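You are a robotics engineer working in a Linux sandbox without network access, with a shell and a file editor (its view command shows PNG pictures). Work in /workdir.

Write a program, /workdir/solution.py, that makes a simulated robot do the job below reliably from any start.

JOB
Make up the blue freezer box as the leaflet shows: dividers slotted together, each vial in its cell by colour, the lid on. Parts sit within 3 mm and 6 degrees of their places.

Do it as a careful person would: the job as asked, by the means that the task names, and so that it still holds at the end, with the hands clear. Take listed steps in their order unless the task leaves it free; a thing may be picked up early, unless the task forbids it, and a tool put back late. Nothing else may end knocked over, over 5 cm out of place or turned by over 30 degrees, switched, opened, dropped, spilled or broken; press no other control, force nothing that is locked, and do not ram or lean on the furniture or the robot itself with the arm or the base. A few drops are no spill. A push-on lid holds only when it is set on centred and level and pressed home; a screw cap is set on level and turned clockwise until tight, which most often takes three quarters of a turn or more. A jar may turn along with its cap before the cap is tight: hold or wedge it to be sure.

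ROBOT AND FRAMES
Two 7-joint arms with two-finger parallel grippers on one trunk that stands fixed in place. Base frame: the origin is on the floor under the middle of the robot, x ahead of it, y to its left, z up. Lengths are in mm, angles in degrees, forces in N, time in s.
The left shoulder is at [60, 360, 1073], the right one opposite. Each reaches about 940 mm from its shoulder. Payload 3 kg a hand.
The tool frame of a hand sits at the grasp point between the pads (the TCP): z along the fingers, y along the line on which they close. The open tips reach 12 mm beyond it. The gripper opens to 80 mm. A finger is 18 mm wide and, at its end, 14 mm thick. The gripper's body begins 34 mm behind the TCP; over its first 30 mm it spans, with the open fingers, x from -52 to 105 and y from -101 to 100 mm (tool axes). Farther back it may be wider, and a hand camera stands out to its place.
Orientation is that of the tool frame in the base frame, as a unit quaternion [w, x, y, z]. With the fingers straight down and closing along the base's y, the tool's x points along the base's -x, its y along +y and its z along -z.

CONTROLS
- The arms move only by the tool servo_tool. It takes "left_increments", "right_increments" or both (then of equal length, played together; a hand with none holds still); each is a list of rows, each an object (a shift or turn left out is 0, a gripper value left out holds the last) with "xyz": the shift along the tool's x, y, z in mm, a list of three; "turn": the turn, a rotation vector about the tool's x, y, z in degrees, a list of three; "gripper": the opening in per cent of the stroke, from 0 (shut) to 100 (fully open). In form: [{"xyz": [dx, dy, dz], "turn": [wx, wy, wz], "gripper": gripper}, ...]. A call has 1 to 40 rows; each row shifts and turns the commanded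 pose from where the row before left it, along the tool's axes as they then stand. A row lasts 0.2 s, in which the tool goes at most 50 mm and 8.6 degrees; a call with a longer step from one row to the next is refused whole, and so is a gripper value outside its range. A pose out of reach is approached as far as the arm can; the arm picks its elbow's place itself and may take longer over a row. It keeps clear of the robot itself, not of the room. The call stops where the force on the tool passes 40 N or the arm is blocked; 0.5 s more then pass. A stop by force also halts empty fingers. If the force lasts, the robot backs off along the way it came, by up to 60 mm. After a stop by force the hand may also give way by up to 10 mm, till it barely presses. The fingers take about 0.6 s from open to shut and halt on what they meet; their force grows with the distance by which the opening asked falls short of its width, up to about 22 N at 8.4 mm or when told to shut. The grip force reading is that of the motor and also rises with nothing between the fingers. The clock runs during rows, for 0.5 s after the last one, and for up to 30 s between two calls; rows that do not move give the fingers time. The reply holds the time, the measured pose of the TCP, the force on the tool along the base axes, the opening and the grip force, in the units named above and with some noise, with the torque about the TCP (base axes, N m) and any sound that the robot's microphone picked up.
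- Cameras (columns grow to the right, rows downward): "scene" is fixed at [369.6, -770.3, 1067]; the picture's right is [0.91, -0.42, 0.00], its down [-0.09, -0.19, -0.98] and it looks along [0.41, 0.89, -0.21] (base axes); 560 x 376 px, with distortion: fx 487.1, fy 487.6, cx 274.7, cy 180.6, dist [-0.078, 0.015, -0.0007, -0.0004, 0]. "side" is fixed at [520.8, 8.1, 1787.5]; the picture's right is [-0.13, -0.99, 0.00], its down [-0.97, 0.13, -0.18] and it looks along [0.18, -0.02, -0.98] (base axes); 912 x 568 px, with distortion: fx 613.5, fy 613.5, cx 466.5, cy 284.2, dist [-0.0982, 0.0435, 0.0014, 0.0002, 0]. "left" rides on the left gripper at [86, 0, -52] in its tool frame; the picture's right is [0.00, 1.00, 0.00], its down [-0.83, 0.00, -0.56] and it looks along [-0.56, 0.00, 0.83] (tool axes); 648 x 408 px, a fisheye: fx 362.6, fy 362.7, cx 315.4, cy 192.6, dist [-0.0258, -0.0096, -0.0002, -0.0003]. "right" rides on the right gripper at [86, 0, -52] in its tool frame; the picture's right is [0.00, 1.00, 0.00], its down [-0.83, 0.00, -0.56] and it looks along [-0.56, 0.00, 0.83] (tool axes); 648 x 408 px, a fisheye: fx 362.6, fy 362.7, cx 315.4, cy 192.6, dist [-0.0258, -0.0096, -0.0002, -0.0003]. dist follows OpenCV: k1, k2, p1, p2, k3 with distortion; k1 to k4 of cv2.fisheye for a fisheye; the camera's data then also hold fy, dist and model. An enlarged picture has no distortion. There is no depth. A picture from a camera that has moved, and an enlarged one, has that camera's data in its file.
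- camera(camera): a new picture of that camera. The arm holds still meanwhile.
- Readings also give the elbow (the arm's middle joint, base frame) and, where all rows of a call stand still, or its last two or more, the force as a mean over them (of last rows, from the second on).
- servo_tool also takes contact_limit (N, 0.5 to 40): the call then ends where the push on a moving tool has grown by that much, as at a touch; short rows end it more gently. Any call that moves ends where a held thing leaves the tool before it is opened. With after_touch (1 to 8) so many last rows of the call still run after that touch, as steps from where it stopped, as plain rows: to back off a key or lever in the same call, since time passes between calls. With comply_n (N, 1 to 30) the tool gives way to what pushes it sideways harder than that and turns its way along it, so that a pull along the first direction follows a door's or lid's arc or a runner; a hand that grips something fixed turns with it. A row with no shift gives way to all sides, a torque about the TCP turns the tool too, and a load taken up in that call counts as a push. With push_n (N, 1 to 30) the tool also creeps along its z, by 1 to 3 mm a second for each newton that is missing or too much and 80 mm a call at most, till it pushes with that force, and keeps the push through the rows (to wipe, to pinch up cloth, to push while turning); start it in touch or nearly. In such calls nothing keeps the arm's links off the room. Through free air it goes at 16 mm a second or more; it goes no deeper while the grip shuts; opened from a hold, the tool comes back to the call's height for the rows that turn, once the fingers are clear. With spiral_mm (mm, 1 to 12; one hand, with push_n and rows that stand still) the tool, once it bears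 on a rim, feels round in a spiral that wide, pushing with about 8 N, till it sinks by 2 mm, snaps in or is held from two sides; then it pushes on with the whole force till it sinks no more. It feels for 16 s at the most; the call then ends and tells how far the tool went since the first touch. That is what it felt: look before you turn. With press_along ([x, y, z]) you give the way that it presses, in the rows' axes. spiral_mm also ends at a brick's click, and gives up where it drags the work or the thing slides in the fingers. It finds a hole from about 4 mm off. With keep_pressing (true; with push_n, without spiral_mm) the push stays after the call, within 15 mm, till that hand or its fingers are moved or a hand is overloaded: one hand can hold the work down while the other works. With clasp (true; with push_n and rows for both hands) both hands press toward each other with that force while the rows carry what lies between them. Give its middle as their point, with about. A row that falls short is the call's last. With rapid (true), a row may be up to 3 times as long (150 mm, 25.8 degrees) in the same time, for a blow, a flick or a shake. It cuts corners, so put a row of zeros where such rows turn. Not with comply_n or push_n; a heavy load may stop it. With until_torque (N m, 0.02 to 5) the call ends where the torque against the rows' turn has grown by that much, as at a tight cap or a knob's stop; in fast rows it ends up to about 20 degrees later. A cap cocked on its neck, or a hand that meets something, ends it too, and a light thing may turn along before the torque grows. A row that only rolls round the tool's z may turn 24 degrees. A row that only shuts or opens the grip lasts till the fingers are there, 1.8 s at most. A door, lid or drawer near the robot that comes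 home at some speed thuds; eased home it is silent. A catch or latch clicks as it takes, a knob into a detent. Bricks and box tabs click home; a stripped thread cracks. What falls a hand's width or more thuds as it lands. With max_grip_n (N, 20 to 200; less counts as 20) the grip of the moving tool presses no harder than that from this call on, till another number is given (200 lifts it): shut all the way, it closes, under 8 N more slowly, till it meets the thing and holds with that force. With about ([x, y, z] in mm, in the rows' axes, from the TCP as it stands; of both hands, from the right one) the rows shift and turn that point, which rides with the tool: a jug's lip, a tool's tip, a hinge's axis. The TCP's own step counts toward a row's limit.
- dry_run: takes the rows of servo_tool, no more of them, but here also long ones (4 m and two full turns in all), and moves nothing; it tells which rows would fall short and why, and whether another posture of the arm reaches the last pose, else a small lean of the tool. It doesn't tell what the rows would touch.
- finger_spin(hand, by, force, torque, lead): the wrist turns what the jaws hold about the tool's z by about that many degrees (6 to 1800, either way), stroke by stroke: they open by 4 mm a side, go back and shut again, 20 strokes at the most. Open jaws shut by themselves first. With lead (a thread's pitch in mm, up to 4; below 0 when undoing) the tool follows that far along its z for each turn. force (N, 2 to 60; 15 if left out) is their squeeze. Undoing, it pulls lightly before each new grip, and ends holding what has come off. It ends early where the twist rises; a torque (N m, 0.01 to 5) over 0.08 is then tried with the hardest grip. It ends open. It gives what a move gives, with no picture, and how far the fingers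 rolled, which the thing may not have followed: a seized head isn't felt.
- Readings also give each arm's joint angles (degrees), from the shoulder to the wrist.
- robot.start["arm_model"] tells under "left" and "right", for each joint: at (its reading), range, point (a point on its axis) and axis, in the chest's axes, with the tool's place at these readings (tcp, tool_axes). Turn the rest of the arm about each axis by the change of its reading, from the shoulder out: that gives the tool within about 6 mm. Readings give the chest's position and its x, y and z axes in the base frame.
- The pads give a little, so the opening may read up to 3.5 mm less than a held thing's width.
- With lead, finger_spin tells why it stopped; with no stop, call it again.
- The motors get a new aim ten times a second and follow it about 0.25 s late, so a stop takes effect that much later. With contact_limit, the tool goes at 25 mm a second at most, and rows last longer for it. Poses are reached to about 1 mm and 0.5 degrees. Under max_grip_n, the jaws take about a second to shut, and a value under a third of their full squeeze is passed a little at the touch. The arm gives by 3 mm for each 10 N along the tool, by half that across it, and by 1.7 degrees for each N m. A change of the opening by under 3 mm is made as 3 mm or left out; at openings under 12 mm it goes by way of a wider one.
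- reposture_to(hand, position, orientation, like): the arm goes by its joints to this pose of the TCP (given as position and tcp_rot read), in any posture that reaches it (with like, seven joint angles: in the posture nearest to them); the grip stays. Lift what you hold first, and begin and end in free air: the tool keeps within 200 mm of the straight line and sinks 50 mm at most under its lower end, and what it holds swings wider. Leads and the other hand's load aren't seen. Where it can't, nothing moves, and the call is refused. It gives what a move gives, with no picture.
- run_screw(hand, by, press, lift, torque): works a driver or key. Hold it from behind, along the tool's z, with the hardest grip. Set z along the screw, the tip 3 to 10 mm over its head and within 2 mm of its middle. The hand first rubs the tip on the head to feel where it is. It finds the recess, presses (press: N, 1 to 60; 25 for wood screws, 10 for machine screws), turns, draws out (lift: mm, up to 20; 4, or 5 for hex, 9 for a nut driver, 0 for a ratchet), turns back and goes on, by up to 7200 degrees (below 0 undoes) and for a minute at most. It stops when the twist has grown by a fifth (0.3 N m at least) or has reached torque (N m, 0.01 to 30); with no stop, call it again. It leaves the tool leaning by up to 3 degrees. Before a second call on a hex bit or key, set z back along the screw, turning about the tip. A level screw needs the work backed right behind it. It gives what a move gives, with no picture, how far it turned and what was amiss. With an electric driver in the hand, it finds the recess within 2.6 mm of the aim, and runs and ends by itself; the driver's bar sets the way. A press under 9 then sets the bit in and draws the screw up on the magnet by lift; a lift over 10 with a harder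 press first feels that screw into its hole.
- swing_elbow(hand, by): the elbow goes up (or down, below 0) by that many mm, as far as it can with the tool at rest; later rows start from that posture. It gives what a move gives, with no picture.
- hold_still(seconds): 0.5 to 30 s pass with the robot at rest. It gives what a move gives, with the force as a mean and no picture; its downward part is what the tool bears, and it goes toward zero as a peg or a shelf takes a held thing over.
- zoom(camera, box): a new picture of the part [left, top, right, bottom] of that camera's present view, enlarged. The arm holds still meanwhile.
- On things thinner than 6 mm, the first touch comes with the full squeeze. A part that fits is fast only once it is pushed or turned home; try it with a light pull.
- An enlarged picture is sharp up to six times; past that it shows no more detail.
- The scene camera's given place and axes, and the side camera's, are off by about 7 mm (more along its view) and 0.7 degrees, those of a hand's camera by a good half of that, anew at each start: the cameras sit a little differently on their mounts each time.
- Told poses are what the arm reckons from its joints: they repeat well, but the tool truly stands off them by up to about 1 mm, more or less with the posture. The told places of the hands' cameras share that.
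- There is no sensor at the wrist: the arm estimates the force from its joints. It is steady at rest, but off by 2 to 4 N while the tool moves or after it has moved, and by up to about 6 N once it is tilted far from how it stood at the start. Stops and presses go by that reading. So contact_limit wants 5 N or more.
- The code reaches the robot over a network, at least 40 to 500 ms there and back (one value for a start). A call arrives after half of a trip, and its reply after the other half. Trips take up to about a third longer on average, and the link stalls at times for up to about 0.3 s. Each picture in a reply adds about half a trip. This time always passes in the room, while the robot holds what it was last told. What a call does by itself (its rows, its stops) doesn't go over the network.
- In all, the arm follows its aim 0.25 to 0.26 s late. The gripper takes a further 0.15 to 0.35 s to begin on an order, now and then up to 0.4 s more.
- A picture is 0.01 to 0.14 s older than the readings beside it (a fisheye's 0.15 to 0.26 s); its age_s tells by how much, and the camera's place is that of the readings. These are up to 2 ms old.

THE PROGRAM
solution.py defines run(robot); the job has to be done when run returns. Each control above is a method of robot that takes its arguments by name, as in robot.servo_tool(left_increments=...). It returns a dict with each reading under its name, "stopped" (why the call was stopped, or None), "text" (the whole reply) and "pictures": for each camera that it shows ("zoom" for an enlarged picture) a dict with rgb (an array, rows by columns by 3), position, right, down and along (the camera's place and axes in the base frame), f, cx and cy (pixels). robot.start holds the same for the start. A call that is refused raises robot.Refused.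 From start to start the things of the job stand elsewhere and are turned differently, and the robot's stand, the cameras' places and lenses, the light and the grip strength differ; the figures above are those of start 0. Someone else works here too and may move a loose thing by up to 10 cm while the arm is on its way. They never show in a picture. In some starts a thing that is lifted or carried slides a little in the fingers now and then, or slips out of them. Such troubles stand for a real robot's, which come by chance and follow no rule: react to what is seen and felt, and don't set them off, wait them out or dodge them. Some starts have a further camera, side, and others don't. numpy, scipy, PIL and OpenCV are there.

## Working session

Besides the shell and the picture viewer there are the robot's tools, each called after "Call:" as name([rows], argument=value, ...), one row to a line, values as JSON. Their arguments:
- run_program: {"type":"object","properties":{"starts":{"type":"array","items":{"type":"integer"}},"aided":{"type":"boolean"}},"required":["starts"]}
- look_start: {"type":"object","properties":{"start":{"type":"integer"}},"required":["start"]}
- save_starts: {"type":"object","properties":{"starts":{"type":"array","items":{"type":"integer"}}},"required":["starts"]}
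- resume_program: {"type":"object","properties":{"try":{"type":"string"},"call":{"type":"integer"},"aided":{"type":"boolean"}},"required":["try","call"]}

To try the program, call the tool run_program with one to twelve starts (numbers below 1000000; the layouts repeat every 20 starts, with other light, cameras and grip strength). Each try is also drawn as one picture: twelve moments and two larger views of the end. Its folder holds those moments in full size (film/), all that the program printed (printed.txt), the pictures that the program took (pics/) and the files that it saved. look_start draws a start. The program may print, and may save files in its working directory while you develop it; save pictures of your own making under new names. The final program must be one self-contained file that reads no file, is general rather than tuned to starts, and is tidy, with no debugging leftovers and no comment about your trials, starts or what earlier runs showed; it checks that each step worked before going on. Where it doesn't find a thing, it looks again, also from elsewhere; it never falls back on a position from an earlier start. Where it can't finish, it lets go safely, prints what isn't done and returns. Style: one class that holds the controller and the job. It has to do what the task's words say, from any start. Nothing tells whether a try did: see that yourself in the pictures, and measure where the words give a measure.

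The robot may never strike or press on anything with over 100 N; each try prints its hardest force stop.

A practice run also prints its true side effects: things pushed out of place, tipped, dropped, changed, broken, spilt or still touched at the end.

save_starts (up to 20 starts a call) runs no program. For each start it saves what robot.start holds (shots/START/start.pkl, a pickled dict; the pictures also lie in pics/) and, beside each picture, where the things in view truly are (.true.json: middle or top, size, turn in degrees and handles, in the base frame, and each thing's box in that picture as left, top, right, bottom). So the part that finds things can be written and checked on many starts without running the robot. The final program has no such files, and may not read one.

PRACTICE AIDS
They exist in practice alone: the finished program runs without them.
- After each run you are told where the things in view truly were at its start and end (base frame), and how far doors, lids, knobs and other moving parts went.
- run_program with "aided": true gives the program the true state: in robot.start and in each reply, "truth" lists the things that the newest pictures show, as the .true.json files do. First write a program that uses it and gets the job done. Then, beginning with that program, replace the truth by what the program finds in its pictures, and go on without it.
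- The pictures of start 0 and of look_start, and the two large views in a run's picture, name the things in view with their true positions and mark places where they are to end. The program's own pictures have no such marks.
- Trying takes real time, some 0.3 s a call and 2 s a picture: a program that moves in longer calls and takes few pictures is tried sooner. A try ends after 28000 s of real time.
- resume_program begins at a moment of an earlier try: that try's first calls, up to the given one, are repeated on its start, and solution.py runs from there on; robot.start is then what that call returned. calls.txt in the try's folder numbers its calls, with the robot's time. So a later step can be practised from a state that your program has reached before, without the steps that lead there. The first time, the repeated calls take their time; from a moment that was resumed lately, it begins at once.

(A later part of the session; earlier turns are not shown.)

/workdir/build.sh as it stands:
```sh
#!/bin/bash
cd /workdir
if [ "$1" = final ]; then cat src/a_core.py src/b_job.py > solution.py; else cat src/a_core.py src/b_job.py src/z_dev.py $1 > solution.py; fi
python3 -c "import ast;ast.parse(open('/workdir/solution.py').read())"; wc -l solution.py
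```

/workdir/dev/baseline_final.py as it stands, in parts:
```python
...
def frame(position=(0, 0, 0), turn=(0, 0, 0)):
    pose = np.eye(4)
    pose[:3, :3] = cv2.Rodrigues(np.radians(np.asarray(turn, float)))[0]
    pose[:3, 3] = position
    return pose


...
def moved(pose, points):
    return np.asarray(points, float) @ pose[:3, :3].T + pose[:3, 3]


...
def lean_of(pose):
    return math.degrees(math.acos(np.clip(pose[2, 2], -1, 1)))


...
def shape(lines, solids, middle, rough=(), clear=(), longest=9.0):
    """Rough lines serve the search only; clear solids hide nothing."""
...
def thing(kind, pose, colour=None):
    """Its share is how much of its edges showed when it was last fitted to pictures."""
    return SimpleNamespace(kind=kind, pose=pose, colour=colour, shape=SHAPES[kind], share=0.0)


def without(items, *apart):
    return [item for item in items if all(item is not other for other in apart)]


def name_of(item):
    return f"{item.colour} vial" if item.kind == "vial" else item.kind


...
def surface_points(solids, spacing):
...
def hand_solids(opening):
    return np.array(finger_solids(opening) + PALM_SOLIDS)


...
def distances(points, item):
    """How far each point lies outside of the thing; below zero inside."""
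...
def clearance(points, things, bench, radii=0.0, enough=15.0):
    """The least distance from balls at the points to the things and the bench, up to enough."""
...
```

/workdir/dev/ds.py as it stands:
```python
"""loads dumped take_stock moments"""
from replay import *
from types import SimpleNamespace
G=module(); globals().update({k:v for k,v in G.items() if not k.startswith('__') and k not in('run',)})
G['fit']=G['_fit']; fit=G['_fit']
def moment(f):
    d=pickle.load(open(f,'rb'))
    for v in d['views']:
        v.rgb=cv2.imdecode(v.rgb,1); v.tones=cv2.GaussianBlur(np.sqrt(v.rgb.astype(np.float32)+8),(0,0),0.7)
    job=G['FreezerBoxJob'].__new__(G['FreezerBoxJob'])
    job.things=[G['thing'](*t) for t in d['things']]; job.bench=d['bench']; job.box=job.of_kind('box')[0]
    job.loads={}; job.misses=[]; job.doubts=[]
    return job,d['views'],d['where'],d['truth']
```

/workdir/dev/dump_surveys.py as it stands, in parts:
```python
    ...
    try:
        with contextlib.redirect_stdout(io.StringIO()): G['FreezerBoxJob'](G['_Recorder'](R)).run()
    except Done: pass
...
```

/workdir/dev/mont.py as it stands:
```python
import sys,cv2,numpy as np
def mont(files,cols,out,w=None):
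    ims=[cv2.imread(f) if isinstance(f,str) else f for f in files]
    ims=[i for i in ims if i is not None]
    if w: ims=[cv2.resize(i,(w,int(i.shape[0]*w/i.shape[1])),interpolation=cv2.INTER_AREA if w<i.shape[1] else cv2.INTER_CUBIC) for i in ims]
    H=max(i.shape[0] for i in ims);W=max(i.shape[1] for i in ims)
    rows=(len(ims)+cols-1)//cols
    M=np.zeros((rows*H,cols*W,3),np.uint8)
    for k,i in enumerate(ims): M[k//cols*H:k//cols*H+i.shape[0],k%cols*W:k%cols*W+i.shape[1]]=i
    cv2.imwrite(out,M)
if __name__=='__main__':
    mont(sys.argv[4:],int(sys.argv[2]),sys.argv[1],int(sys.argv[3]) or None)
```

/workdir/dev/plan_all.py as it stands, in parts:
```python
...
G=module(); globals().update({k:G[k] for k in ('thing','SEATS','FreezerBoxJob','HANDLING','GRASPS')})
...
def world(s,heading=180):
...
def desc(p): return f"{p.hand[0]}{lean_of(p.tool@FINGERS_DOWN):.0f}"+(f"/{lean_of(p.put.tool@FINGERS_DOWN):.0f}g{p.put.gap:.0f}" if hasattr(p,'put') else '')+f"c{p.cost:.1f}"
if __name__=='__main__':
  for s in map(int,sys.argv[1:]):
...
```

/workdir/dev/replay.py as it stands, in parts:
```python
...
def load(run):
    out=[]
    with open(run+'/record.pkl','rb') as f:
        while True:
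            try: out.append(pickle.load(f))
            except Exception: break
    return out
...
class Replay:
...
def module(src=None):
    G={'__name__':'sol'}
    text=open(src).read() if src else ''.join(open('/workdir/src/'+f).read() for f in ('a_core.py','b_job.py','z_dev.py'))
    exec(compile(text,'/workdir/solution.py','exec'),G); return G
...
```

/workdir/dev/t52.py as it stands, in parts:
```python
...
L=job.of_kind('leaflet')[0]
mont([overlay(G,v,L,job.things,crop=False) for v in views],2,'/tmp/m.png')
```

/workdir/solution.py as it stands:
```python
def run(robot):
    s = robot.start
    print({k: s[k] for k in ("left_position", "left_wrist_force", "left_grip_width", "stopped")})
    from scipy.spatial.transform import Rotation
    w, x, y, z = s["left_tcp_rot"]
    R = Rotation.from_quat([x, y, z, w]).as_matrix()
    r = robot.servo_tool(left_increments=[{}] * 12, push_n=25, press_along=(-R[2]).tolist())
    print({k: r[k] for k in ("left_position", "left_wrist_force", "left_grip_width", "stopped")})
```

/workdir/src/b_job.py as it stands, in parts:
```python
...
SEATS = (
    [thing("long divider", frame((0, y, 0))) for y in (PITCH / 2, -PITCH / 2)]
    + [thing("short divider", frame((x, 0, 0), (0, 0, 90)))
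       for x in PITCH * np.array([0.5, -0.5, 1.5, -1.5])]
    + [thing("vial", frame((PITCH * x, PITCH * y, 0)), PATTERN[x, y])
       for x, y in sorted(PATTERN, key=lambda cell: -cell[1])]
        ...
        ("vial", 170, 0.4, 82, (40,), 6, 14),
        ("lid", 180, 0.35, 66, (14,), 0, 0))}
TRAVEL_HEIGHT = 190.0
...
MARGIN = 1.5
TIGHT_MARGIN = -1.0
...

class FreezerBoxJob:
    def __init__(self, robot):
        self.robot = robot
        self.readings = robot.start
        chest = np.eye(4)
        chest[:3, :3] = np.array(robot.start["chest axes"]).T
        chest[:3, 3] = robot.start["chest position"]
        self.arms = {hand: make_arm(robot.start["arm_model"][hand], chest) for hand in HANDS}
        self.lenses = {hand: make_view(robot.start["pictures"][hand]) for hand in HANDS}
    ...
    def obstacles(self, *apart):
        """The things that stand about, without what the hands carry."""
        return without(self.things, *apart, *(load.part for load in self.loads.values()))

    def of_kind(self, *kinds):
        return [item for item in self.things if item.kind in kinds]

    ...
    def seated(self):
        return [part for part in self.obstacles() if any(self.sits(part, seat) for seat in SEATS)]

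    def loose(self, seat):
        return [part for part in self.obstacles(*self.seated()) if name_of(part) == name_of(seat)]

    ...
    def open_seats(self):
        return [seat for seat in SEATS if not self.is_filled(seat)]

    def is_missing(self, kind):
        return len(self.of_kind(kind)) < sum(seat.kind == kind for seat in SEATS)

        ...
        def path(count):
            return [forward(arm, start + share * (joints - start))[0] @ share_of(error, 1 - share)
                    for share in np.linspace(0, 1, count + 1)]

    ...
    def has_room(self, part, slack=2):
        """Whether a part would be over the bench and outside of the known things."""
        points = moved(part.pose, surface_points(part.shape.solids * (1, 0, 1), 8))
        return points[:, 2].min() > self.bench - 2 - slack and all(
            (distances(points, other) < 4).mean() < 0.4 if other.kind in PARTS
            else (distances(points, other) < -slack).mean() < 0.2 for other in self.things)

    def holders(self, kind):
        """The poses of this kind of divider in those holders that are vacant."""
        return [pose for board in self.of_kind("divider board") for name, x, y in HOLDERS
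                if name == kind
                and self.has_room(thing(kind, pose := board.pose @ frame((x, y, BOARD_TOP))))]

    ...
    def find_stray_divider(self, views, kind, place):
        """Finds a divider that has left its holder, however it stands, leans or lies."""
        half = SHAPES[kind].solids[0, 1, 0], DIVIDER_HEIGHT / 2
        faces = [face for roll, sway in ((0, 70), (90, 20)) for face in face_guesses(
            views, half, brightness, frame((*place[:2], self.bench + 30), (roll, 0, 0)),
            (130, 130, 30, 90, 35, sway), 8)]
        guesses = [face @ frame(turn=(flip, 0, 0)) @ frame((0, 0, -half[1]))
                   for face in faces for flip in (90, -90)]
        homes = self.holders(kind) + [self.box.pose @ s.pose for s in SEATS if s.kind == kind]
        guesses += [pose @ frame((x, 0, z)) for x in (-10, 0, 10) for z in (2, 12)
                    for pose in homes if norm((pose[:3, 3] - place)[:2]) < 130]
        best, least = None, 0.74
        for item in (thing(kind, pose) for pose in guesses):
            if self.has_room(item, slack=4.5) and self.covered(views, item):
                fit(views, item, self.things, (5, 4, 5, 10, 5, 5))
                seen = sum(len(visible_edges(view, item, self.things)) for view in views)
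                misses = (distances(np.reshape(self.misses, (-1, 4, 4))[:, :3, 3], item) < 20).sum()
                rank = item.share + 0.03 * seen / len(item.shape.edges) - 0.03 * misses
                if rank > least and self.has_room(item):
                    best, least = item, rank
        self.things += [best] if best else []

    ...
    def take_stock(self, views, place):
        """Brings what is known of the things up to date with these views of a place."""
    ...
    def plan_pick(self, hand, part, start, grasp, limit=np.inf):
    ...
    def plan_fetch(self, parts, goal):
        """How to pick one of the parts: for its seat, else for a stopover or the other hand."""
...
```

```bash
cd /workdir && sed -i 's/("lid", 180, 0.35, 66, (14,), 0, 0))}/("lid", 180, 0.35, 66, (14,), 0, 5.5))}/' src/b_job.py && cd dev && cat > st.py <<'EOF'
"""loads the end state of a run as a job"""
from plan_all import *
from mont import mont
globals().update({k:v for k,v in G.items() if not k.startswith('__') and k not in('run',)})
def ended(run):
    f=glob.glob(f'/workdir/runs/{run}*/end.pkl')[0]; s=int(f.split('start')[1].split('/')[0])%20
    d=pickle.load(open(f,'rb')); job=world(s)
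    job.things=[thing(*t) for t in d['things']]; job.bench=d['bench']; job.box=job.of_kind('box')[0]
    return job
def draw(job,mark=(),text='',hand=None,size=520):
    im=np.full((size,size,3),255,np.uint8); c=job.box.pose[:2,3]; k=size/760
    def px(P): P=np.asarray(P); return np.stack([size/2-(P[...,1]-c[1])*k,size/2-(P[...,0]-c[0])*k],-1)
    col={'red':(0,0,220),'yellow':(0,200,220),'green':(0,160,0),'purple':(160,0,160),'blue':(220,120,0),None:(120,120,120)}
    items=[(t.pose,t.shape.solids,(0,120,255) if any(t is m for m in mark) else col[t.colour],2 if any(t is m for m in mark) else 1) for t in job.things]
    if hand is not None: items.append((hand,hand_solids(5),(0,0,0),1))
    for pose,solids,cl,w in items:
        for lo,hi in solids:
            P=px(moved(pose,list(itertools.product(*zip(lo,hi)))))
            cv2.polylines(im,[cv2.convexHull((P*16).astype(np.int32))],True,cl,w,cv2.LINE_AA,4)
    y=int(size/2+220*k); cv2.line(im,(0,y),(size,y),(0,0,0),1)
    cv2.putText(im,text,(4,size-8),0,.5,(0,0,0),1,cv2.LINE_AA)
    return im
if __name__=='__main__':
    ims=[]
    for r in sys.argv[1:]:
        job=ended(r); seat=job.open_seats()[0]; L=job.loose(seat)
        print(r,name_of(seat),[(moved(p.pose,(0,0,20)).round().tolist(),round(lean_of(p.pose))) for p in L])
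        ims.append(draw(job,L,r+' '+name_of(seat)))
    mont(ims,3,'/tmp/m.png')
EOF
python3 st.py 025_start104 025_start107 025_start115 025_start110 025_start105 025_start101 025_start112 025_start118 025_start109
```

```text
025_start104 long divider [([664.0, 311.0, 761.0], 63)]
025_start107 long divider [([805.0, 156.0, 762.0], 46)]
025_start115 long divider [([664.0, 285.0, 759.0], 120)]
025_start110 long divider [([885.0, 283.0, 746.0], 102)]
025_start105 long divider [([768.0, 98.0, 741.0], 93)]
025_start101 red vial [([622.0, -56.0, 750.0], 92)]
025_start112 green vial [([826.0, 38.0, 747.0], 89)]
025_start118 yellow vial [([794.0, -87.0, 756.0], 98)]
025_start109 short divider [([718.0, -69.0, 778.0], 44)]
```

View /tmp/m.png

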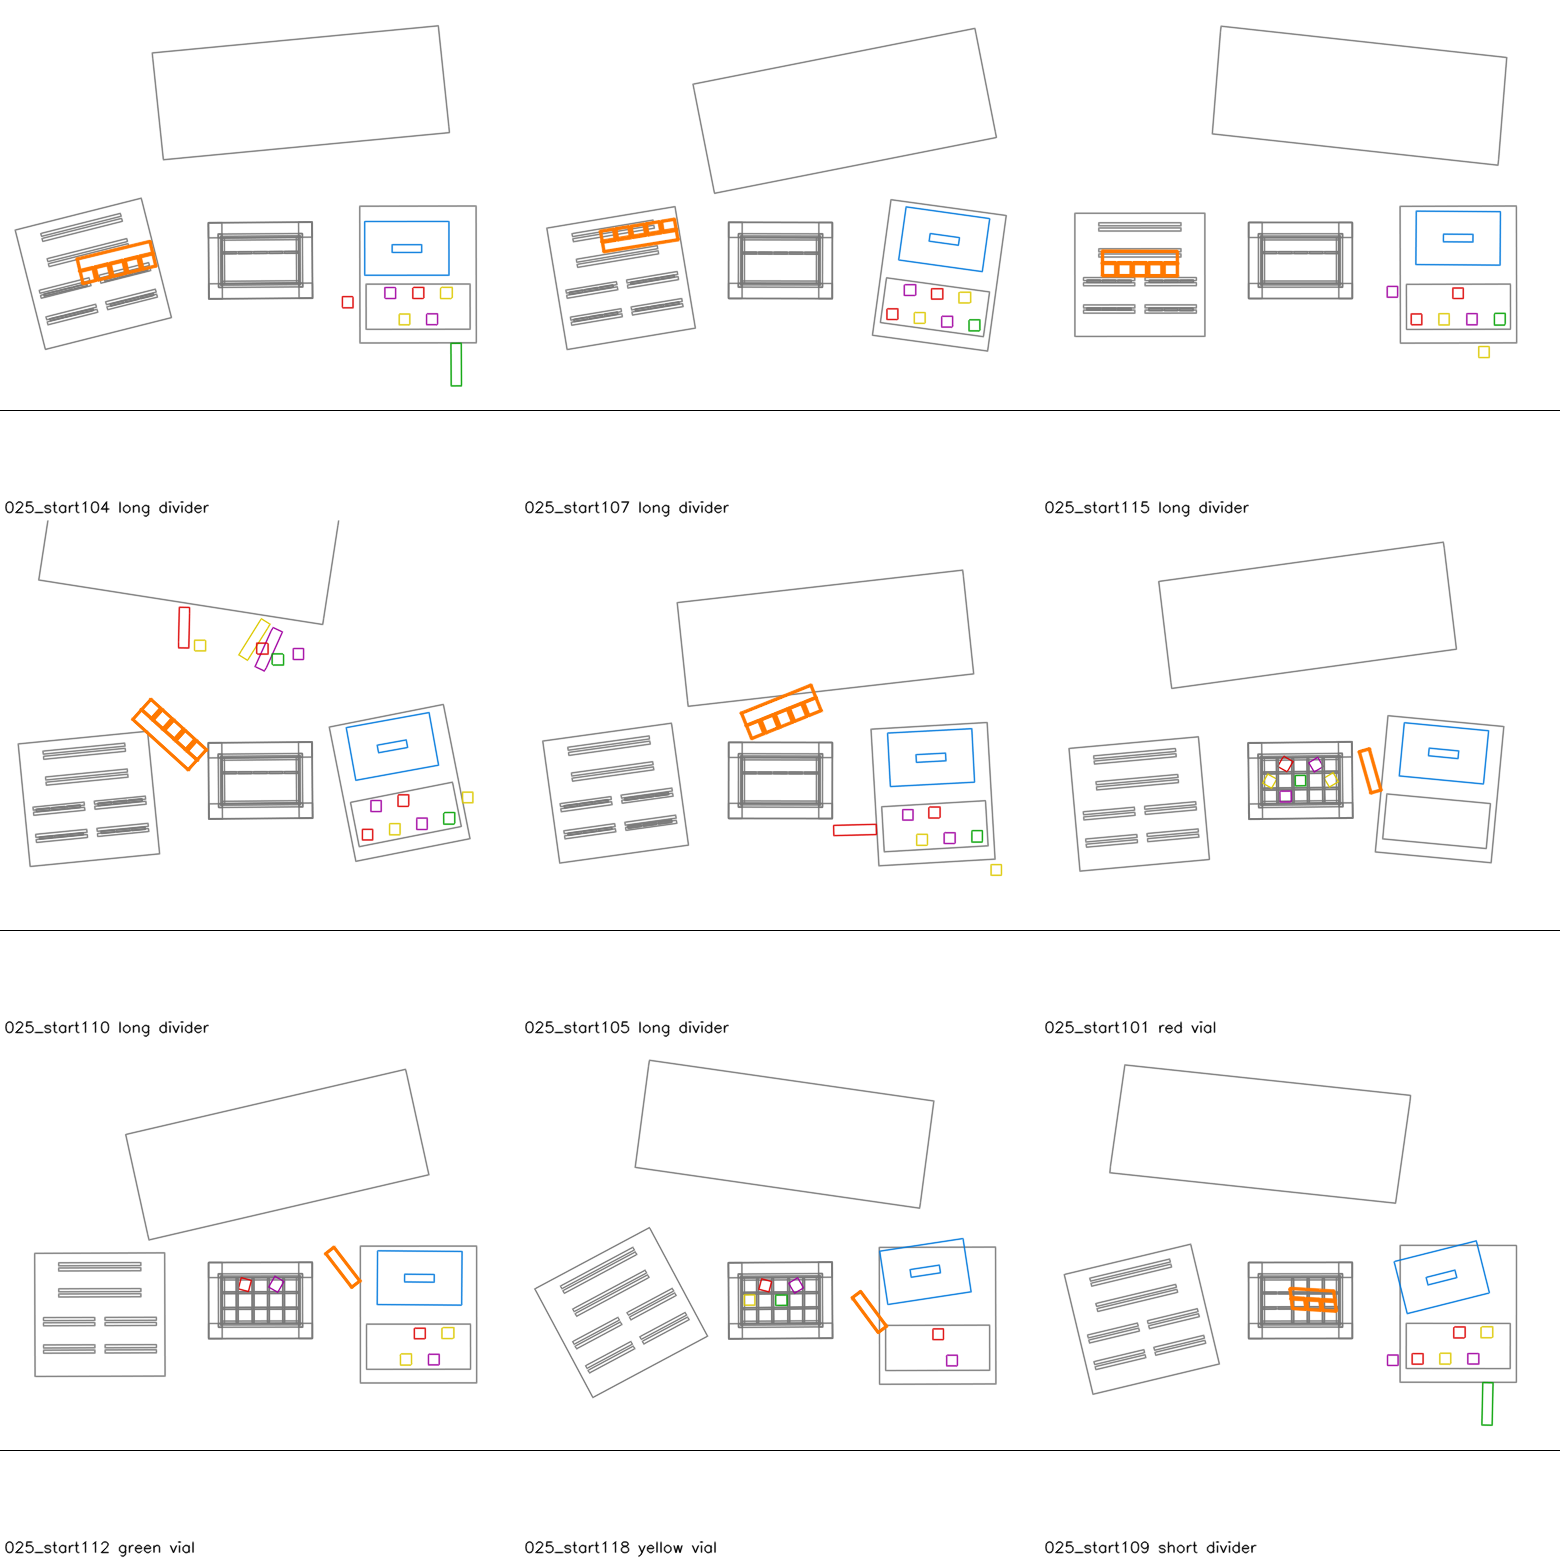

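```bash
cd /workdir; ls runs/*/stock*.pkl | awk -F/ '{print $2}' | sed 's/_.*//' | uniq -c | tr '\n' ' '; cd dev && cat > t53.py <<'EOF'
"""stray dividers on all recorded later stock-takings"""
from ds import *
import glob,time
F=[f for f in sorted(glob.glob('/workdir/runs/0[12]*/stock*.pkl')) if int(f.split('/')[3][:3])>=17 and int(f.split('stock')[1][:-4])>80]
for f in F[int(sys.argv[1])::2]:
    job,views,place,truth=moment(f)
    kinds=[k for k in DIVIDERS if job.is_missing(k)]
    if not kinds: continue
    before=list(job.things); t0=time.time(); job.take_stock(views,place)
    T=[t for t in truth if t['name'] in DIVIDERS]
    new=[p for p in without(job.of_kind(*DIVIDERS),*before)]
    def off(p): return min([norm(moved(p.pose,(0,0,20))-t['centre']) for t in T if t['name']==p.kind]+[999])
    unk=[t for t in T if min([norm(moved(p.pose,(0,0,20))-t['centre']) for p in job.of_kind(t['name'])]+[999])>4 and t['centre'][2]<815]
    def cross(p):
        P=moved(p.pose,surface_points(p.shape.solids*(1,0,1),2))
        return sum(int((distances(P,o)<0).sum()) for o in without(job.of_kind(*DIVIDERS),p)), int(sum((distances(P,o)<-1).sum() for o in job.of_kind('box','divider board')))
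    print(f[14:-4],' | '.join(f'{p.kind[:2]} q {p.share:.2f} off {off(p):.0f} lean {lean_of(p.pose):.0f} box {norm((p.pose-job.box.pose)[:2,3]):.0f} cross {cross(p)}' for p in new),
          'MISSED '+str([(t['name'][:2],round(norm(np.array(t['centre'][:2])-place[:2])),t['centre'][2],t['tilt']) for t in unk]) if unk else '',flush=True)
EOF
time (for i in 0 1; do OMP_NUM_THREADS=1 timeout 560 python3 t53.py $i > /tmp/t53_$i.txt & done; wait); cat /tmp/t53_?.txt | sort | cut -c1-170
```

```text
     36 016      11 017      45 018       8 019       6 021       4 024      53 025       1 027 017_start65/stock200 sh q 0.87 off 1 lean 90 box 153 cross (0, 0) 
017_start65/stock219 sh q 0.89 off 2 lean 90 box 153 cross (0, 0) 
017_start65/stock245 sh q 0.82 off 1 lean 93 box 173 cross (0, 0) 
018_start61/stock263  MISSED [('sh', 639, 1.0, 90)]
018_start61/stock310  MISSED [('sh', 755, 1.0, 90)]
018_start61/stock322  MISSED [('sh', 707, 1.0, 90)]
018_start61/stock334 sh q 0.72 off 18 lean 65 box 33 cross (109, 9) MISSED [('sh', 628, 1.0, 90)]
018_start63/stock263  MISSED [('sh', 165, 741.0, 90)]
018_start63/stock312  MISSED [('sh', 425, 741.0, 90)]
018_start63/stock326  MISSED [('sh', 185, 741.0, 90)]
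018_start63/stock339  MISSED [('sh', 446, 741.0, 90)]
018_start63/stock351  MISSED [('sh', 659, 741.0, 90)]
018_start63/stock363  MISSED [('sh', 246, 741.0, 90)]
018_start63/stock387 sh q 0.79 off 3 lean 91 box 421 cross (0, 0) 
018_start63/stock414  MISSED [('sh', 472, 1.0, 90)]
018_start63/stock428  MISSED [('sh', 638, 1.0, 90)]
018_start63/stock441  MISSED [('sh', 390, 1.0, 90)]
018_start63/stock454  MISSED [('sh', 625, 1.0, 90)]
018_start63/stock466  MISSED [('sh', 845, 1.0, 90)]
018_start63/stock478 sh q 0.77 off 300 lean 87 box 308 cross (0, 303) MISSED [('sh', 405, 1.0, 90)]
018_start63/stock500  MISSED [('sh', 342, 1.0, 90)]
018_start63/stock513  MISSED [('sh', 637, 1.0, 90)]
018_start63/stock526  MISSED [('sh', 391, 1.0, 90)]
018_start63/stock539 sh q 0.69 off 24 lean 87 box 27 cross (19, 0) MISSED [('sh', 624, 1.0, 90)]
018_start63/stock562  MISSED [('sh', 633, 1.0, 90)]
018_start63/stock574  MISSED [('sh', 634, 1.0, 90)]
018_start63/stock587  MISSED [('sh', 390, 1.0, 90)]
018_start63/stock600  MISSED [('sh', 622, 1.0, 90)]
018_start63/stock612  MISSED [('sh', 842, 1.0, 90)]
018_start63/stock624  MISSED [('sh', 402, 1.0, 90)]
018_start63/stock648  MISSED [('sh', 341, 1.0, 90)]
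018_start63/stock661  MISSED [('sh', 635, 1.0, 90)]
018_start63/stock674  MISSED [('sh', 392, 1.0, 90)]
018_start63/stock687  MISSED [('sh', 622, 1.0, 90)]
018_start63/stock699  MISSED [('sh', 842, 1.0, 90)]
018_start63/stock711  MISSED [('sh', 402, 1.0, 90)]
018_start63/stock723  MISSED [('sh', 1062, 1.0, 90)]
018_start63/stock735  MISSED [('sh', 182, 1.0, 90)]
018_start63/stock747  MISSED [('sh', 650, 1.0, 90)]
018_start63/stock759  MISSED [('sh', 863, 1.0, 90)]
018_start63/stock771  MISSED [('sh', 444, 1.0, 90)]
018_start63/stock783  MISSED [('sh', 1079, 1.0, 90)]
018_start63/stock795 sh q 0.77 off 187 lean 1 box 195 cross (0, 0) MISSED [('sh', 261, 1.0, 90)]
018_start77/stock230 sh q 0.84 off 2 lean 1 box 286 cross (0, 198) 
018_start95/stock212 sh q 0.76 off 2 lean 0 box 192 cross (0, 0) 
019_start31/stock260 sh q 0.76 off 1 lean 93 box 252 cross (0, 0) 
019_start41/stock231 sh q 0.83 off 0 lean 88 box 187 cross (0, 0) 
019_start77/stock194 sh q 0.81 off 1 lean 87 box 187 cross (0, 0) 
021_start23/stock816 sh q 0.79 off 2 lean 1 box 203 cross (0, 0) MISSED [('lo', 203, 782.0, 0), ('lo', 199, 782.0, 0), ('sh', 190, 782.0, 0)]
021_start39/stock259 sh q 0.75 off 1 lean 0 box 275 cross (0, 0) 
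024_start24/stock197 sh q 0.81 off 0 lean 87 box 200 cross (0, 0) 
024_start3/stock122 lo q 0.85 off 1 lean 90 box 143 cross (0, 0) 
024_start53/stock159 sh q 0.84 off 0 lean 1 box 183 cross (0, 0) 
025_start100/stock102 lo q 0.88 off 2 lean 85 box 138 cross (0, 0) 
025_start100/stock221 sh q 0.83 off 2 lean 123 box 266 cross (0, 0) 
025_start100/stock315 sh q 0.82 off 3 lean 91 box 239 cross (0, 0) 
025_start100/stock402 sh q 0.84 off 2 lean 90 box 215 cross (0, 0) 
025_start101/stock199 sh q 0.89 off 1 lean 91 box 152 cross (0, 0) 
025_start101/stock260 sh q 0.81 off 1 lean 0 box 290 cross (0, 0) 
025_start102/stock278 sh q 0.83 off 2 lean 89 box 130 cross (0, 0) 
025_start102/stock325 sh q 0.81 off 2 lean 90 box 183 cross (0, 0) 
025_start104/stock101 lo q 0.81 off 2 lean 63 box 216 cross (0, 0) 
025_start105/stock102 lo q 0.88 off 1 lean 88 box 96 cross (0, 0) 
025_start105/stock167 lo q 0.86 off 2 lean 93 box 119 cross (0, 0) 
025_start106/stock100 lo q 0.79 off 2 lean 82 box 242 cross (0, 137) 
025_start106/stock163 lo q 0.72 off 1 lean 92 box 165 cross (0, 0) 
025_start106/stock276 sh q 0.73 off 2 lean 90 box 170 cross (0, 0) 
025_start107/stock101 lo q 0.86 off 2 lean 46 box 207 cross (0, 63) 
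025_start109/stock198 sh q 0.76 off 36 lean 55 box 31 cross (82, 13) MISSED [('sh', 203, 741.0, 90)]
025_start109/stock261 sh q 0.87 off 2 lean 92 box 129 cross (0, 0) MISSED [('sh', 206, 741.0, 90)]
025_start109/stock340 sh q 0.68 off 22 lean 86 box 35 cross (106, 0) MISSED [('sh', 224, 741.0, 90)]
025_start109/stock352 sh q 0.72 off 22 lean 92 box 35 cross (103, 0) MISSED [('sh', 234, 741.0, 90)]
025_start109/stock376 sh q 0.85 off 9 lean 44 box 24 cross (179, 12) MISSED [('sh', 246, 741.0, 90)]
025_start110/stock102 lo q 0.84 off 0 lean 102 box 156 cross (0, 0) 
025_start112/stock135 lo q 0.83 off 1 lean 91 box 155 cross (0, 0) 
025_start112/stock157 lo q 0.84 off 1 lean 91 box 155 cross (0, 0) 
025_start112/stock179 lo q 0.81 off 1 lean 91 box 156 cross (0, 0) 
025_start112/stock326 sh q 0.83 off 1 lean 90 box 85 cross (0, 0) 
025_start115/stock100 lo q 0.86 off 1 lean 120 box 237 cross (0, 60) 
025_start118/stock131 lo q 0.82 off 0 lean 12 box 159 cross (0, 0) 
025_start118/stock289 sh q 0.84 off 1 lean 85 box 183 cross (0, 0) 
real	5m48.085s
user	10m50.716s
sys	0m4.137s
```

```bash
cd /workdir && cat dev/t39.py && grep -h -E "INJECT vial|slipped|fit (fit_vial|find_vials)" runs/025_start*/log.txt | grep -A3 "INJECT vial" | head -0; python3 - <<'EOF'
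import glob,pickle,numpy as np,re
# where dropped vials and lids truly lay, relative to the box
for f in sorted(glob.glob('/workdir/runs/0[12]*/stock*.pkl')):
    run=f.split('/')[3]; n=int(f.split('stock')[1][:-4])
    if int(run[:3])<16 or n<81: continue
    log=open(f.rsplit('/',1)[0]+'/log.txt').read()
    m=[x for x in re.finditer(r'\[(\d+)\][^\n]*\n(?:INJECT[^\n]*\n(?:   \[[^\n]*\n)*)?Trying again: the (\w+ vial|lid) slipped',log) if 0<n-int(x[1])<22]
    if not m: continue
    d=pickle.load(open(f,'rb')); box=[t for t in d['things'] if t[0]=='box'][0][1][:3,3]
    for t in d['truth']:
        if m[0][2] in t['name']:
            if all(np.linalg.norm((p@[0,0,31,1])[:3]-t['centre'])>8 for k,p,c in d['things']): print(run,n,t['name'],(np.array(t['centre'])-(box[0],box[1],740)).round(),t['tilt'],t['yaw'])
EOF
```

```text
"""planner stress test: a random lying vial. usage: t39.py seed0 seed1"""
from plan_all import *
def scenario(seed):
    rng=np.random.default_rng(seed); s=int(rng.integers(20)); job=world(s)
    while not job.of_kind('vial board'): s=int(rng.integers(20)); job=world(s)
    for v in job.of_kind('vial'):
        if lean_of(v.pose)>45: job.things=G['without'](job.things,v)
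    V=job.of_kind('vial'); v=V[rng.integers(len(V))]
    board=job.of_kind('vial board')[0]
    for _ in range(999):
        c=v.pose[:2,3]+rng.uniform(-110,110,2)
        if norm(c-v.pose[:2,3])>110 or c[0]<BOX[s][0]-185: continue
        h=rng.uniform(-180,180)
        for z in (748,758):
            p=frame((*c,z),(0,0,h))@frame(turn=(0,90,0))@frame((0,0,-31))
            P=moved(p,[(0,0,k) for k in range(0,63,6)])
            if clearance(P,job.obstacles(v),-1e9,8)>(6 if z==748 else -0.1) and (z==748 or (np.abs(moved(inv(board.pose),P)[:,:2])<(85,100)).all() and clearance(P+(0,0,10),job.obstacles(v),-1e9,8)>4): break
        else: continue
        break
    v.pose=p
    for seat in SEATS[:6]:
        job.loose(seat)[0].pose=job.box.pose@seat.pose
    return s,job,v,h
if __name__=='__main__':
  for seed in range(int(sys.argv[1]),int(sys.argv[2])):
    s,job,v,h=scenario(seed); t=time.time()
    for seat in SEATS[6:13]:
        goal=job.box.pose@seat.pose; parts=job.loose(seat)
        others=[p for p in parts if p is not v]
        if others: others[0].pose=goal; continue
        if not parts: job.things.append(thing('vial',goal,seat.colour)); continue
        res='NONE'
        for m in (G['MARGIN'],G['TIGHT_MARGIN']):
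            job.margin=m; p=job.plan_fetch([v],goal)
            if p:
                direct=norm((p.put.tool@inv(p.grasp.pose)-goal)[:3,3])<1
                res=('' if direct else 'RELAY ')+desc(p)+(' TIGHT' if m<0 else ''); break
        print(seed,s,BOX[s],v.colour,moved(v.pose,(0,0,31)).round()-(*BOX[s],0),round(h),res,f'{time.time()-t:.0f}s',flush=True); break
016_start44 730 yellow vial [ -48. -270.   41.] 0 -89.0
016_start46 416 purple vial [ -31. -192.   41.] 0 -93.0
016_start46 472 green vial [   1. -104.    8.] 89 45.0
016_start47 360 green vial [ 130. -134.    8.] 89 168.0
019_start61 549 box lid [  43. -209.   43.] 0 -96.0
019_start63 595 green vial [-188. -407.    8.] 89 56.0
024_start3 618 box lid [  26. -228.   43.] 0 -91.0
025_start100 654 red vial [-23. -19.  53.] 0 -96.0
025_start100 680 box lid [  23. -132.   52.] 9 -93.0
025_start101 564 red vial [  13. -101.    8.] 89 106.0
025_start102 448 green vial [-115. -330.   15.] 76 -130.0
025_start102 625 red vial [-165.  -49.    8.] 89 -87.0
025_start102 688 box lid [  48. -246.   43.] 0 -21.0
025_start106 537 yellow vial [ -43. -164.   61.] 0 -105.0
025_start106 695 box lid [   7. -105.   64.] 36 -103.0
025_start112 482 green vial [  49. -120.    8.] 89 126.0
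025_start118 392 red vial [ -1. -20.  53.] 0 -55.0
025_start118 485 green vial [-153. -265.    8.] 89 109.0
025_start118 549 yellow vial [ -14. -130.   14.] 100 131.0
```

```bash
cd /workdir && python3 - <<'EOF'
p='src/b_job.py'; s=open(p).read()
s=s.replace('''    def holders(self, kind):''','''    def cuts_through(self, divider):
        points = moved(divider.pose, surface_points(divider.shape.solids * (1, 0, 1), 2))
        return sum((distances(points, other) < -0.6).sum() for other in self.of_kind(*DIVIDERS)) > 7

    def holders(self, kind):''')
s=s.replace("if rank > least and self.has_room(item):","if rank > least and self.has_room(item) and not self.cuts_through(item):")
open(p,'w').write(s)
EOF
cd dev && cat > sc.py <<'EOF'
"""scenario generators for dropped parts"""
from st import *
def staged(rng,k,keep):
    """a world with the first k seats filled"""
    s=int(rng.integers(20)); job=world(s)
    while len(job.of_kind(*PARTS))<14 or len(job.of_kind('vial board','divider board'))<2: s=int(rng.integers(20)); job=world(s)
    for seat in SEATS[:k]: job.loose(seat)[0].pose=job.box.pose@seat.pose
    v=job.loose(SEATS[k])[0]
    for o in without(job.obstacles(*job.seated()),v):
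        if o.kind=='vial' and lean_of(o.pose)>45: job.things=without(job.things,o)
    for o in without(job.loose(SEATS[k]),v):
        later=[x for x in job.open_seats()[1:] if name_of(x)==name_of(o)]
        o.pose=job.box.pose@later[0].pose
    return s,job,v,SEATS[k]
def channel_vial(seed):
    rng=np.random.default_rng(seed); s,job,v,seat=staged(rng,int(rng.integers(6,13)),0)
    for _ in range(9999):
        c=job.box.pose[:2,3]+(rng.uniform(-90,90),rng.uniform(-170,-60)); h=rng.uniform(-180,180)
        p=frame((*c,748),(0,0,h))@frame(turn=(0,90,0))@frame((0,0,-31))
        r=clearance(moved(p,[(0,0,k) for k in range(6,57,5)]),job.obstacles(v),-1e9,8)
        if r>0 and (r<1.5 or seed%2): break
    v.pose=p; return s,job,v,seat
def alley_divider(seed):
    rng=np.random.default_rng(seed); s,job,v,seat=staged(rng,int(rng.integers(0,2)),0)
    board=job.of_kind('divider board')[0]
    for _ in range(9999):
        lean=rng.uniform(18,60); side=rng.choice([-1,1]); y=rng.uniform(-5,75); x=rng.normal(15,30)
        p=board.pose@frame((x,y,11.2),(0,0,rng.normal(0,5)))@frame(turn=(side*(90-lean),0,0))
        if rng.random()<.5: p=p@frame((0,0,40),(0,180,0))
        P=moved(p,surface_points(v.shape.solids*(1,0,1),3)); up=P[P[:,2]>756]
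        if clearance(P,job.obstacles(v),-1e9)>0.9 and clearance(up,job.obstacles(v),-1e9)<1.8: break
    v.pose=p; return s,job,v,seat
def flat_divider(seed,kind=None):
    rng=np.random.default_rng(seed); s,job,v,seat=staged(rng,int(rng.integers(0,6)) if kind is None else kind,0)
    start=v.pose[:2,3].copy()
    for _ in range(9999):
        c=start+rng.uniform(0,1)*(job.box.pose[:2,3]-start)+rng.normal(0,60,2)
        if c[0]<BOX[s][0]-185: continue
        p=frame((*c,741.3),(0,0,rng.uniform(-180,180)))@frame(turn=(rng.choice([90,-90]),0,0))@frame((0,0,-20))
        if clearance(moved(p,surface_points(v.shape.solids*(1,0,1),8)),job.obstacles(v),-1e9,8)>1: break
    v.pose=p; return s,job,v,seat
def flat_long(seed): return flat_divider(seed,seed%2)
def solve(job,v,seat):
    goal=job.box.pose@seat.pose
    for m in (MARGIN,TIGHT_MARGIN):
        job.margin=m; p=job.plan_fetch([v],goal); job.margin=MARGIN
        if p: return ('' if p.direct else 'RELAY ')+desc(p)+(' TIGHT' if m<0 else '')
    return 'NONE'
def can_pick(job,v):
    job.margin=TIGHT_MARGIN
    r=any(job.plan_pick(h,v,v.pose,g) for g in G['GRASPS'][v.kind] for h in HANDS); job.margin=MARGIN
    return r
if __name__=='__main__':
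    ims=[]
    for seed in range(int(sys.argv[2]),int(sys.argv[3])):
        s,job,v,seat=globals()[sys.argv[1]](seed); t=time.time(); r=solve(job,v,seat); t=time.time()-t
        extra=''
        if r=='NONE':
            extra=f'pick {int(can_pick(job,v))}'
            if v.kind=='vial':
                keep=job.things; job.things=without(keep,*job.of_kind('lid')); extra+=f' nolid {int(can_pick(job,v))}'; job.things=keep
            ims.append(draw(job,[v],f'{seed} {extra}',size=400))
        print(seed,s,r,extra,f'{t:.0f}s',flush=True)
    if ims: mont(ims,4,f'/tmp/m_{sys.argv[1]}.png')
EOF
(OMP_NUM_THREADS=1 timeout 570 python3 sc.py channel_vial 0 40 > /tmp/a.txt &  (OMP_NUM_THREADS=1 timeout 280 python3 sc.py alley_divider 0 24 > /tmp/b.txt; OMP_NUM_THREADS=1 timeout 280 python3 sc.py flat_long 0 30 > /tmp/c.txt) & wait); for f in a b c; do echo; wc -l < /tmp/$f.txt; grep NONE /tmp/$f.txt | tr '\n' ';'; done
```

```text
6
1 10 NONE pick 0 nolid 0 89s;3 1 NONE pick 0 nolid 0 112s;
24
0 12 NONE pick 0 3s;1 10 NONE pick 0 3s;2 5 NONE pick 0 4s;4 18 NONE pick 0 1s;6 10 NONE pick 0 2s;10 19 NONE pick 0 2s;11 2 NONE pick 0 2s;15 13 NONE pick 0 5s;16 11 NONE pick 0 1s;18 7 NONE pick 0 1s;19 8 NONE pick 0 5s;20 5 NONE pick 0 2s;21 15 NONE pick 0 4s;22 7 NONE pick 0 3s;23 13 NONE pick 0 3s;
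30
6 8 NONE pick 0 3s;11 2 NONE pick 0 1s;14 3 NONE pick 0 1s;16 10 NONE pick 0 1s;19 11 NONE pick 0 2s;22 15 NONE pick 0 5s;25 10 NONE pick 0 2s;26 17 NONE pick 0 1s;27 0 NONE pick 0 2s;
```

View /tmp/m_flat_long.png

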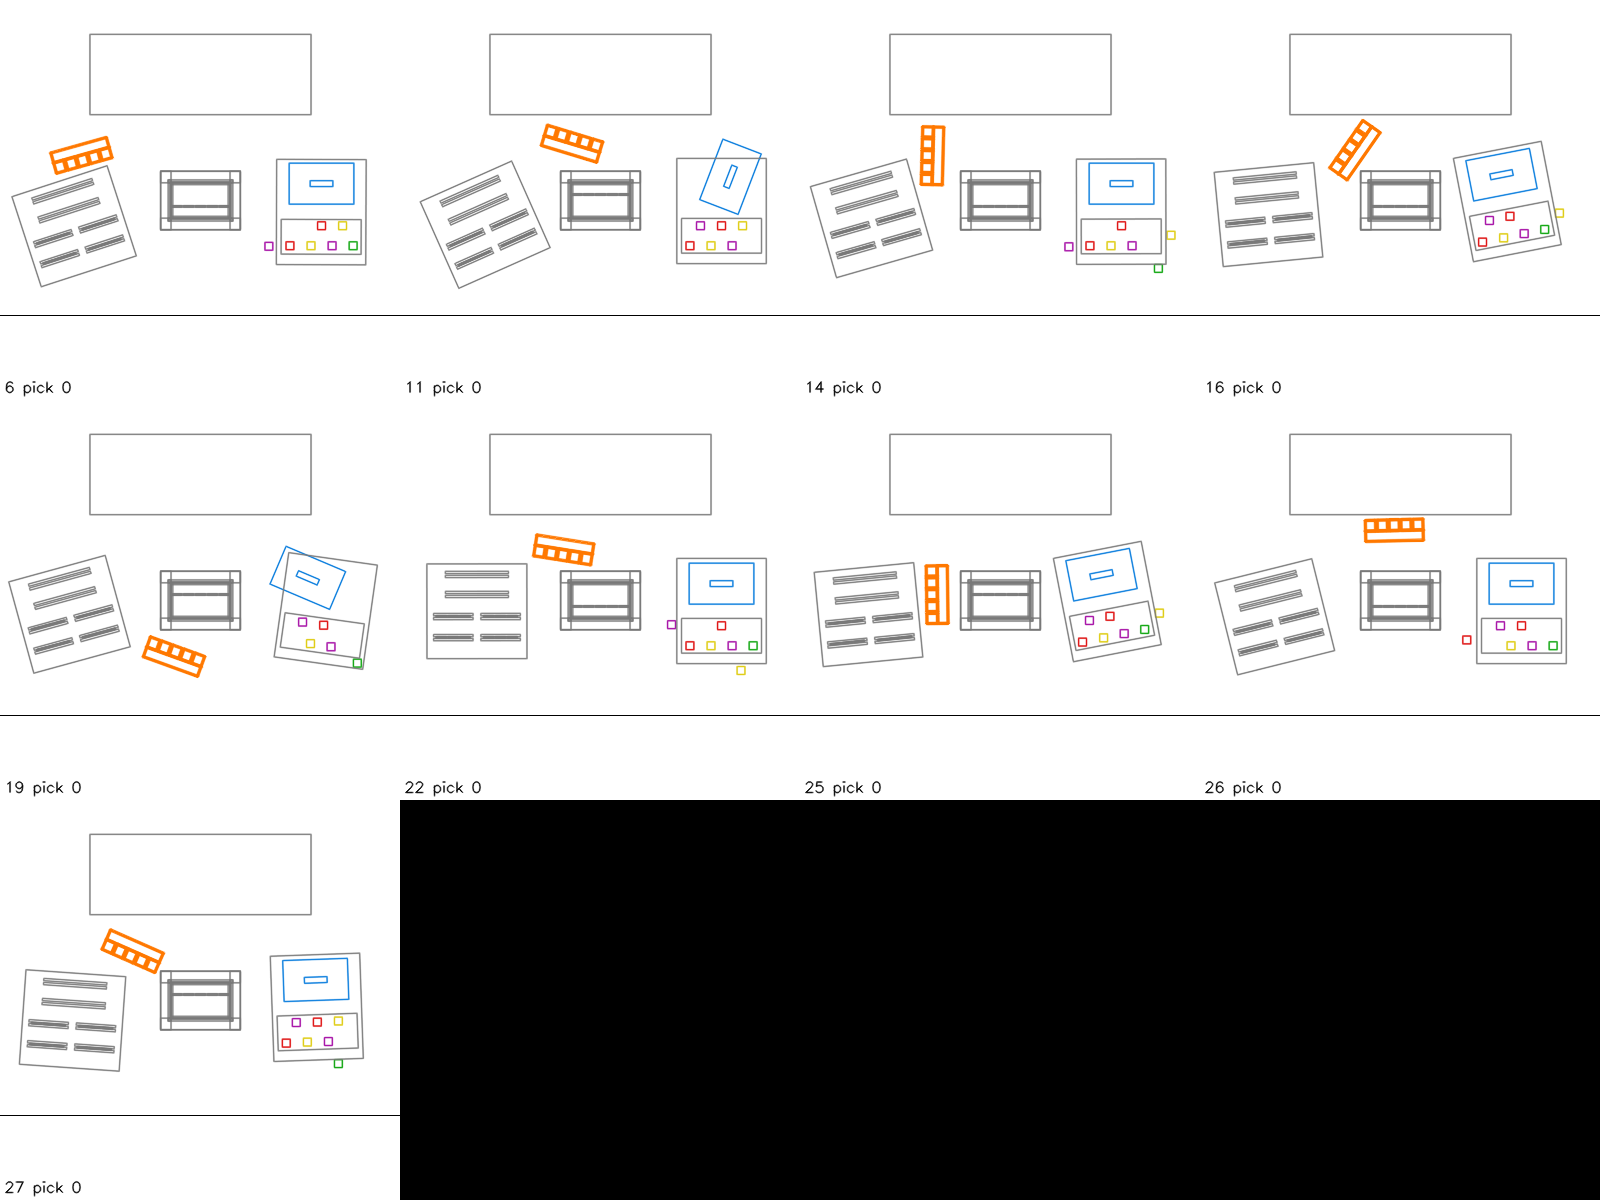

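```bash
cd /workdir/dev && cat > t54.py <<'EOF'
from sc import *
import cProfile,pstats
s,job,v,seat=channel_vial(1)
cProfile.run('print(can_pick(job,v))','/tmp/p'); pstats.Stats('/tmp/p').sort_stats('cumtime').print_stats(12)
print(len(PALM_POINTS),len(SHUT_FINGER_POINTS),{k:len(g) for k,g in GRASPS.items()})
EOF
python3 t54.py | grep -v "^$" | cut -c1-150
```

```text
False
Fri Dec 25 01:46:01 2026    /tmp/p
         882901 function calls (881673 primitive calls) in 2.657 seconds
   Ordered by: cumulative time
   List reduced from 113 to 12 due to restriction <12>
   ncalls  tottime  percall  cumtime  percall filename:lineno(function)
        1    0.000    0.000    2.657    2.657 {built-in method builtins.exec}
        1    0.000    0.000    2.657    2.657 <string>:1(<module>)
        1    0.000    0.000    2.657    2.657 /workdir/dev/sc.py:49(can_pick)
   1229/1    0.001    0.000    2.657    2.657 {built-in method builtins.any}
      127    0.000    0.000    2.657    0.021 /workdir/dev/sc.py:51(<genexpr>)
      126    0.002    0.000    2.656    0.021 /workdir/solution.py:1528(plan_pick)
      126    0.010    0.000    2.649    0.021 /workdir/solution.py:1509(best_pose)
     1228    0.004    0.000    2.438    0.002 /workdir/solution.py:1497(gap_over)
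     1228    0.702    0.001    2.367    0.002 /workdir/solution.py:319(clearance)
   106792    1.245    0.000    1.245    0.000 {method 'reduce' of 'numpy.ufunc' objects}
    20876    0.008    0.000    0.839    0.000 {method 'all' of 'numpy.ndarray' objects}
1496 872 {'long divider': 246, 'short divider': 190, 'vial': 63, 'lid': 17}
```

```bash
cd /workdir && cat > dev/resume_build.py <<'EOF'
"""python3 dev/resume_build.py RUN CALL [body.py]: solution.py that goes on from that call of a recorded run with its beliefs"""
import sys,io,contextlib,os,base64,zlib
from replay import *
from types import SimpleNamespace
run=glob.glob('/workdir/runs/'+sys.argv[1]+'*')[0]; call=int(sys.argv[2])
cache=f'{run}/state{call}.pkl'
if not os.path.exists(cache):
    G=module(run+'/solution.py'); R=Replay(run,call); job=G['FreezerBoxJob'](G['_Recorder'](R)); G['_LOG'].job=job
    try:
        with contextlib.redirect_stdout(io.StringIO()): G['_main'](job)
    except Done: pass
    assert R.n==call,R.n
    for l in job.lenses.values(): l.rgb=l.tones=None
    S={k:getattr(job,k) for k in ('arms','lenses','mounts','offsets','aims','berth','bench','doubts','misses')}
    S['things']=[(t.kind,t.pose,t.colour) for t in job.things]
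    S['loads']={h:([t is l.part for t in job.things].index(True),l.grasp,l.width,l.least) for h,l in job.loads.items()}
    pickle.dump(S,open(cache,'wb'))
blob=base64.b64encode(zlib.compress(open(cache,'rb').read())).decode()
extra=f'''

import base64 as _b, zlib as _z
_STATE = _pickle.loads(_z.decompress(_b.b64decode("{blob}")))


def _restore(self, robot):
    S = dict(_STATE)
    self.robot, self.readings, self.at_rest, self.margin = robot, robot.start, False, MARGIN
    self.__dict__.update(S)
    self.things = [thing(*t) for t in S["things"]]
    self.box = self.of_kind("box")[0]
    self.loads = {{h: SimpleNamespace(part=self.things[i], grasp=g, width=w, least=l) for h, (i, g, w, l) in S["loads"].items()}}
    self.survey = lambda: None


FreezerBoxJob.__init__ = _restore
'''+(open(sys.argv[3]).read() if len(sys.argv)>3 else '')
open('/tmp/extra.py','w').write(extra); os.system('/workdir/build.sh /tmp/extra.py')
EOF
for s in 104 107 115 110 105 101 112 118 109 106; do echo $s $(grep -B1 "Giving up" runs/025_start$s/log.txt | head -1 | cut -c1-12) $(tail -1 runs/025_start$s/calls.txt); done; grep -c REFUSED runs/025_start*/log.txt | tr '\n' ' '
```

```text
104 [130] fit 133 216.6 s reposture_to
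107 [130] fit 133 205.0 s reposture_to
115 [133] fit 136 252.3 s reposture_to
110 [133] fit 136 232.9 s reposture_to
105 [167] fit 168 283.1 s reposture_to
101 [564] fit 566 871.7 s reposture_to
112 [482] fit 483 813.0 s reposture_to
118 [582] fit 585 872.5 s reposture_to
109 [376] fit 377 728.1 s reposture_to
106 [842] t=1 846 1361.5 s reposture_to
runs/025_start100/log.txt:0 runs/025_start101/log.txt:0 runs/025_start102/log.txt:0 runs/025_start104/log.txt:0 runs/025_start105/log.txt:0 runs/025_start106/log.txt:0 runs/025_start107/log.txt:0 runs/025_start109/log.txt:0 runs/025_start110/log.txt:0 runs/025_start112/log.txt:0 runs/025_start115/log.txt:0 runs/025_start118/log.txt:0 
```

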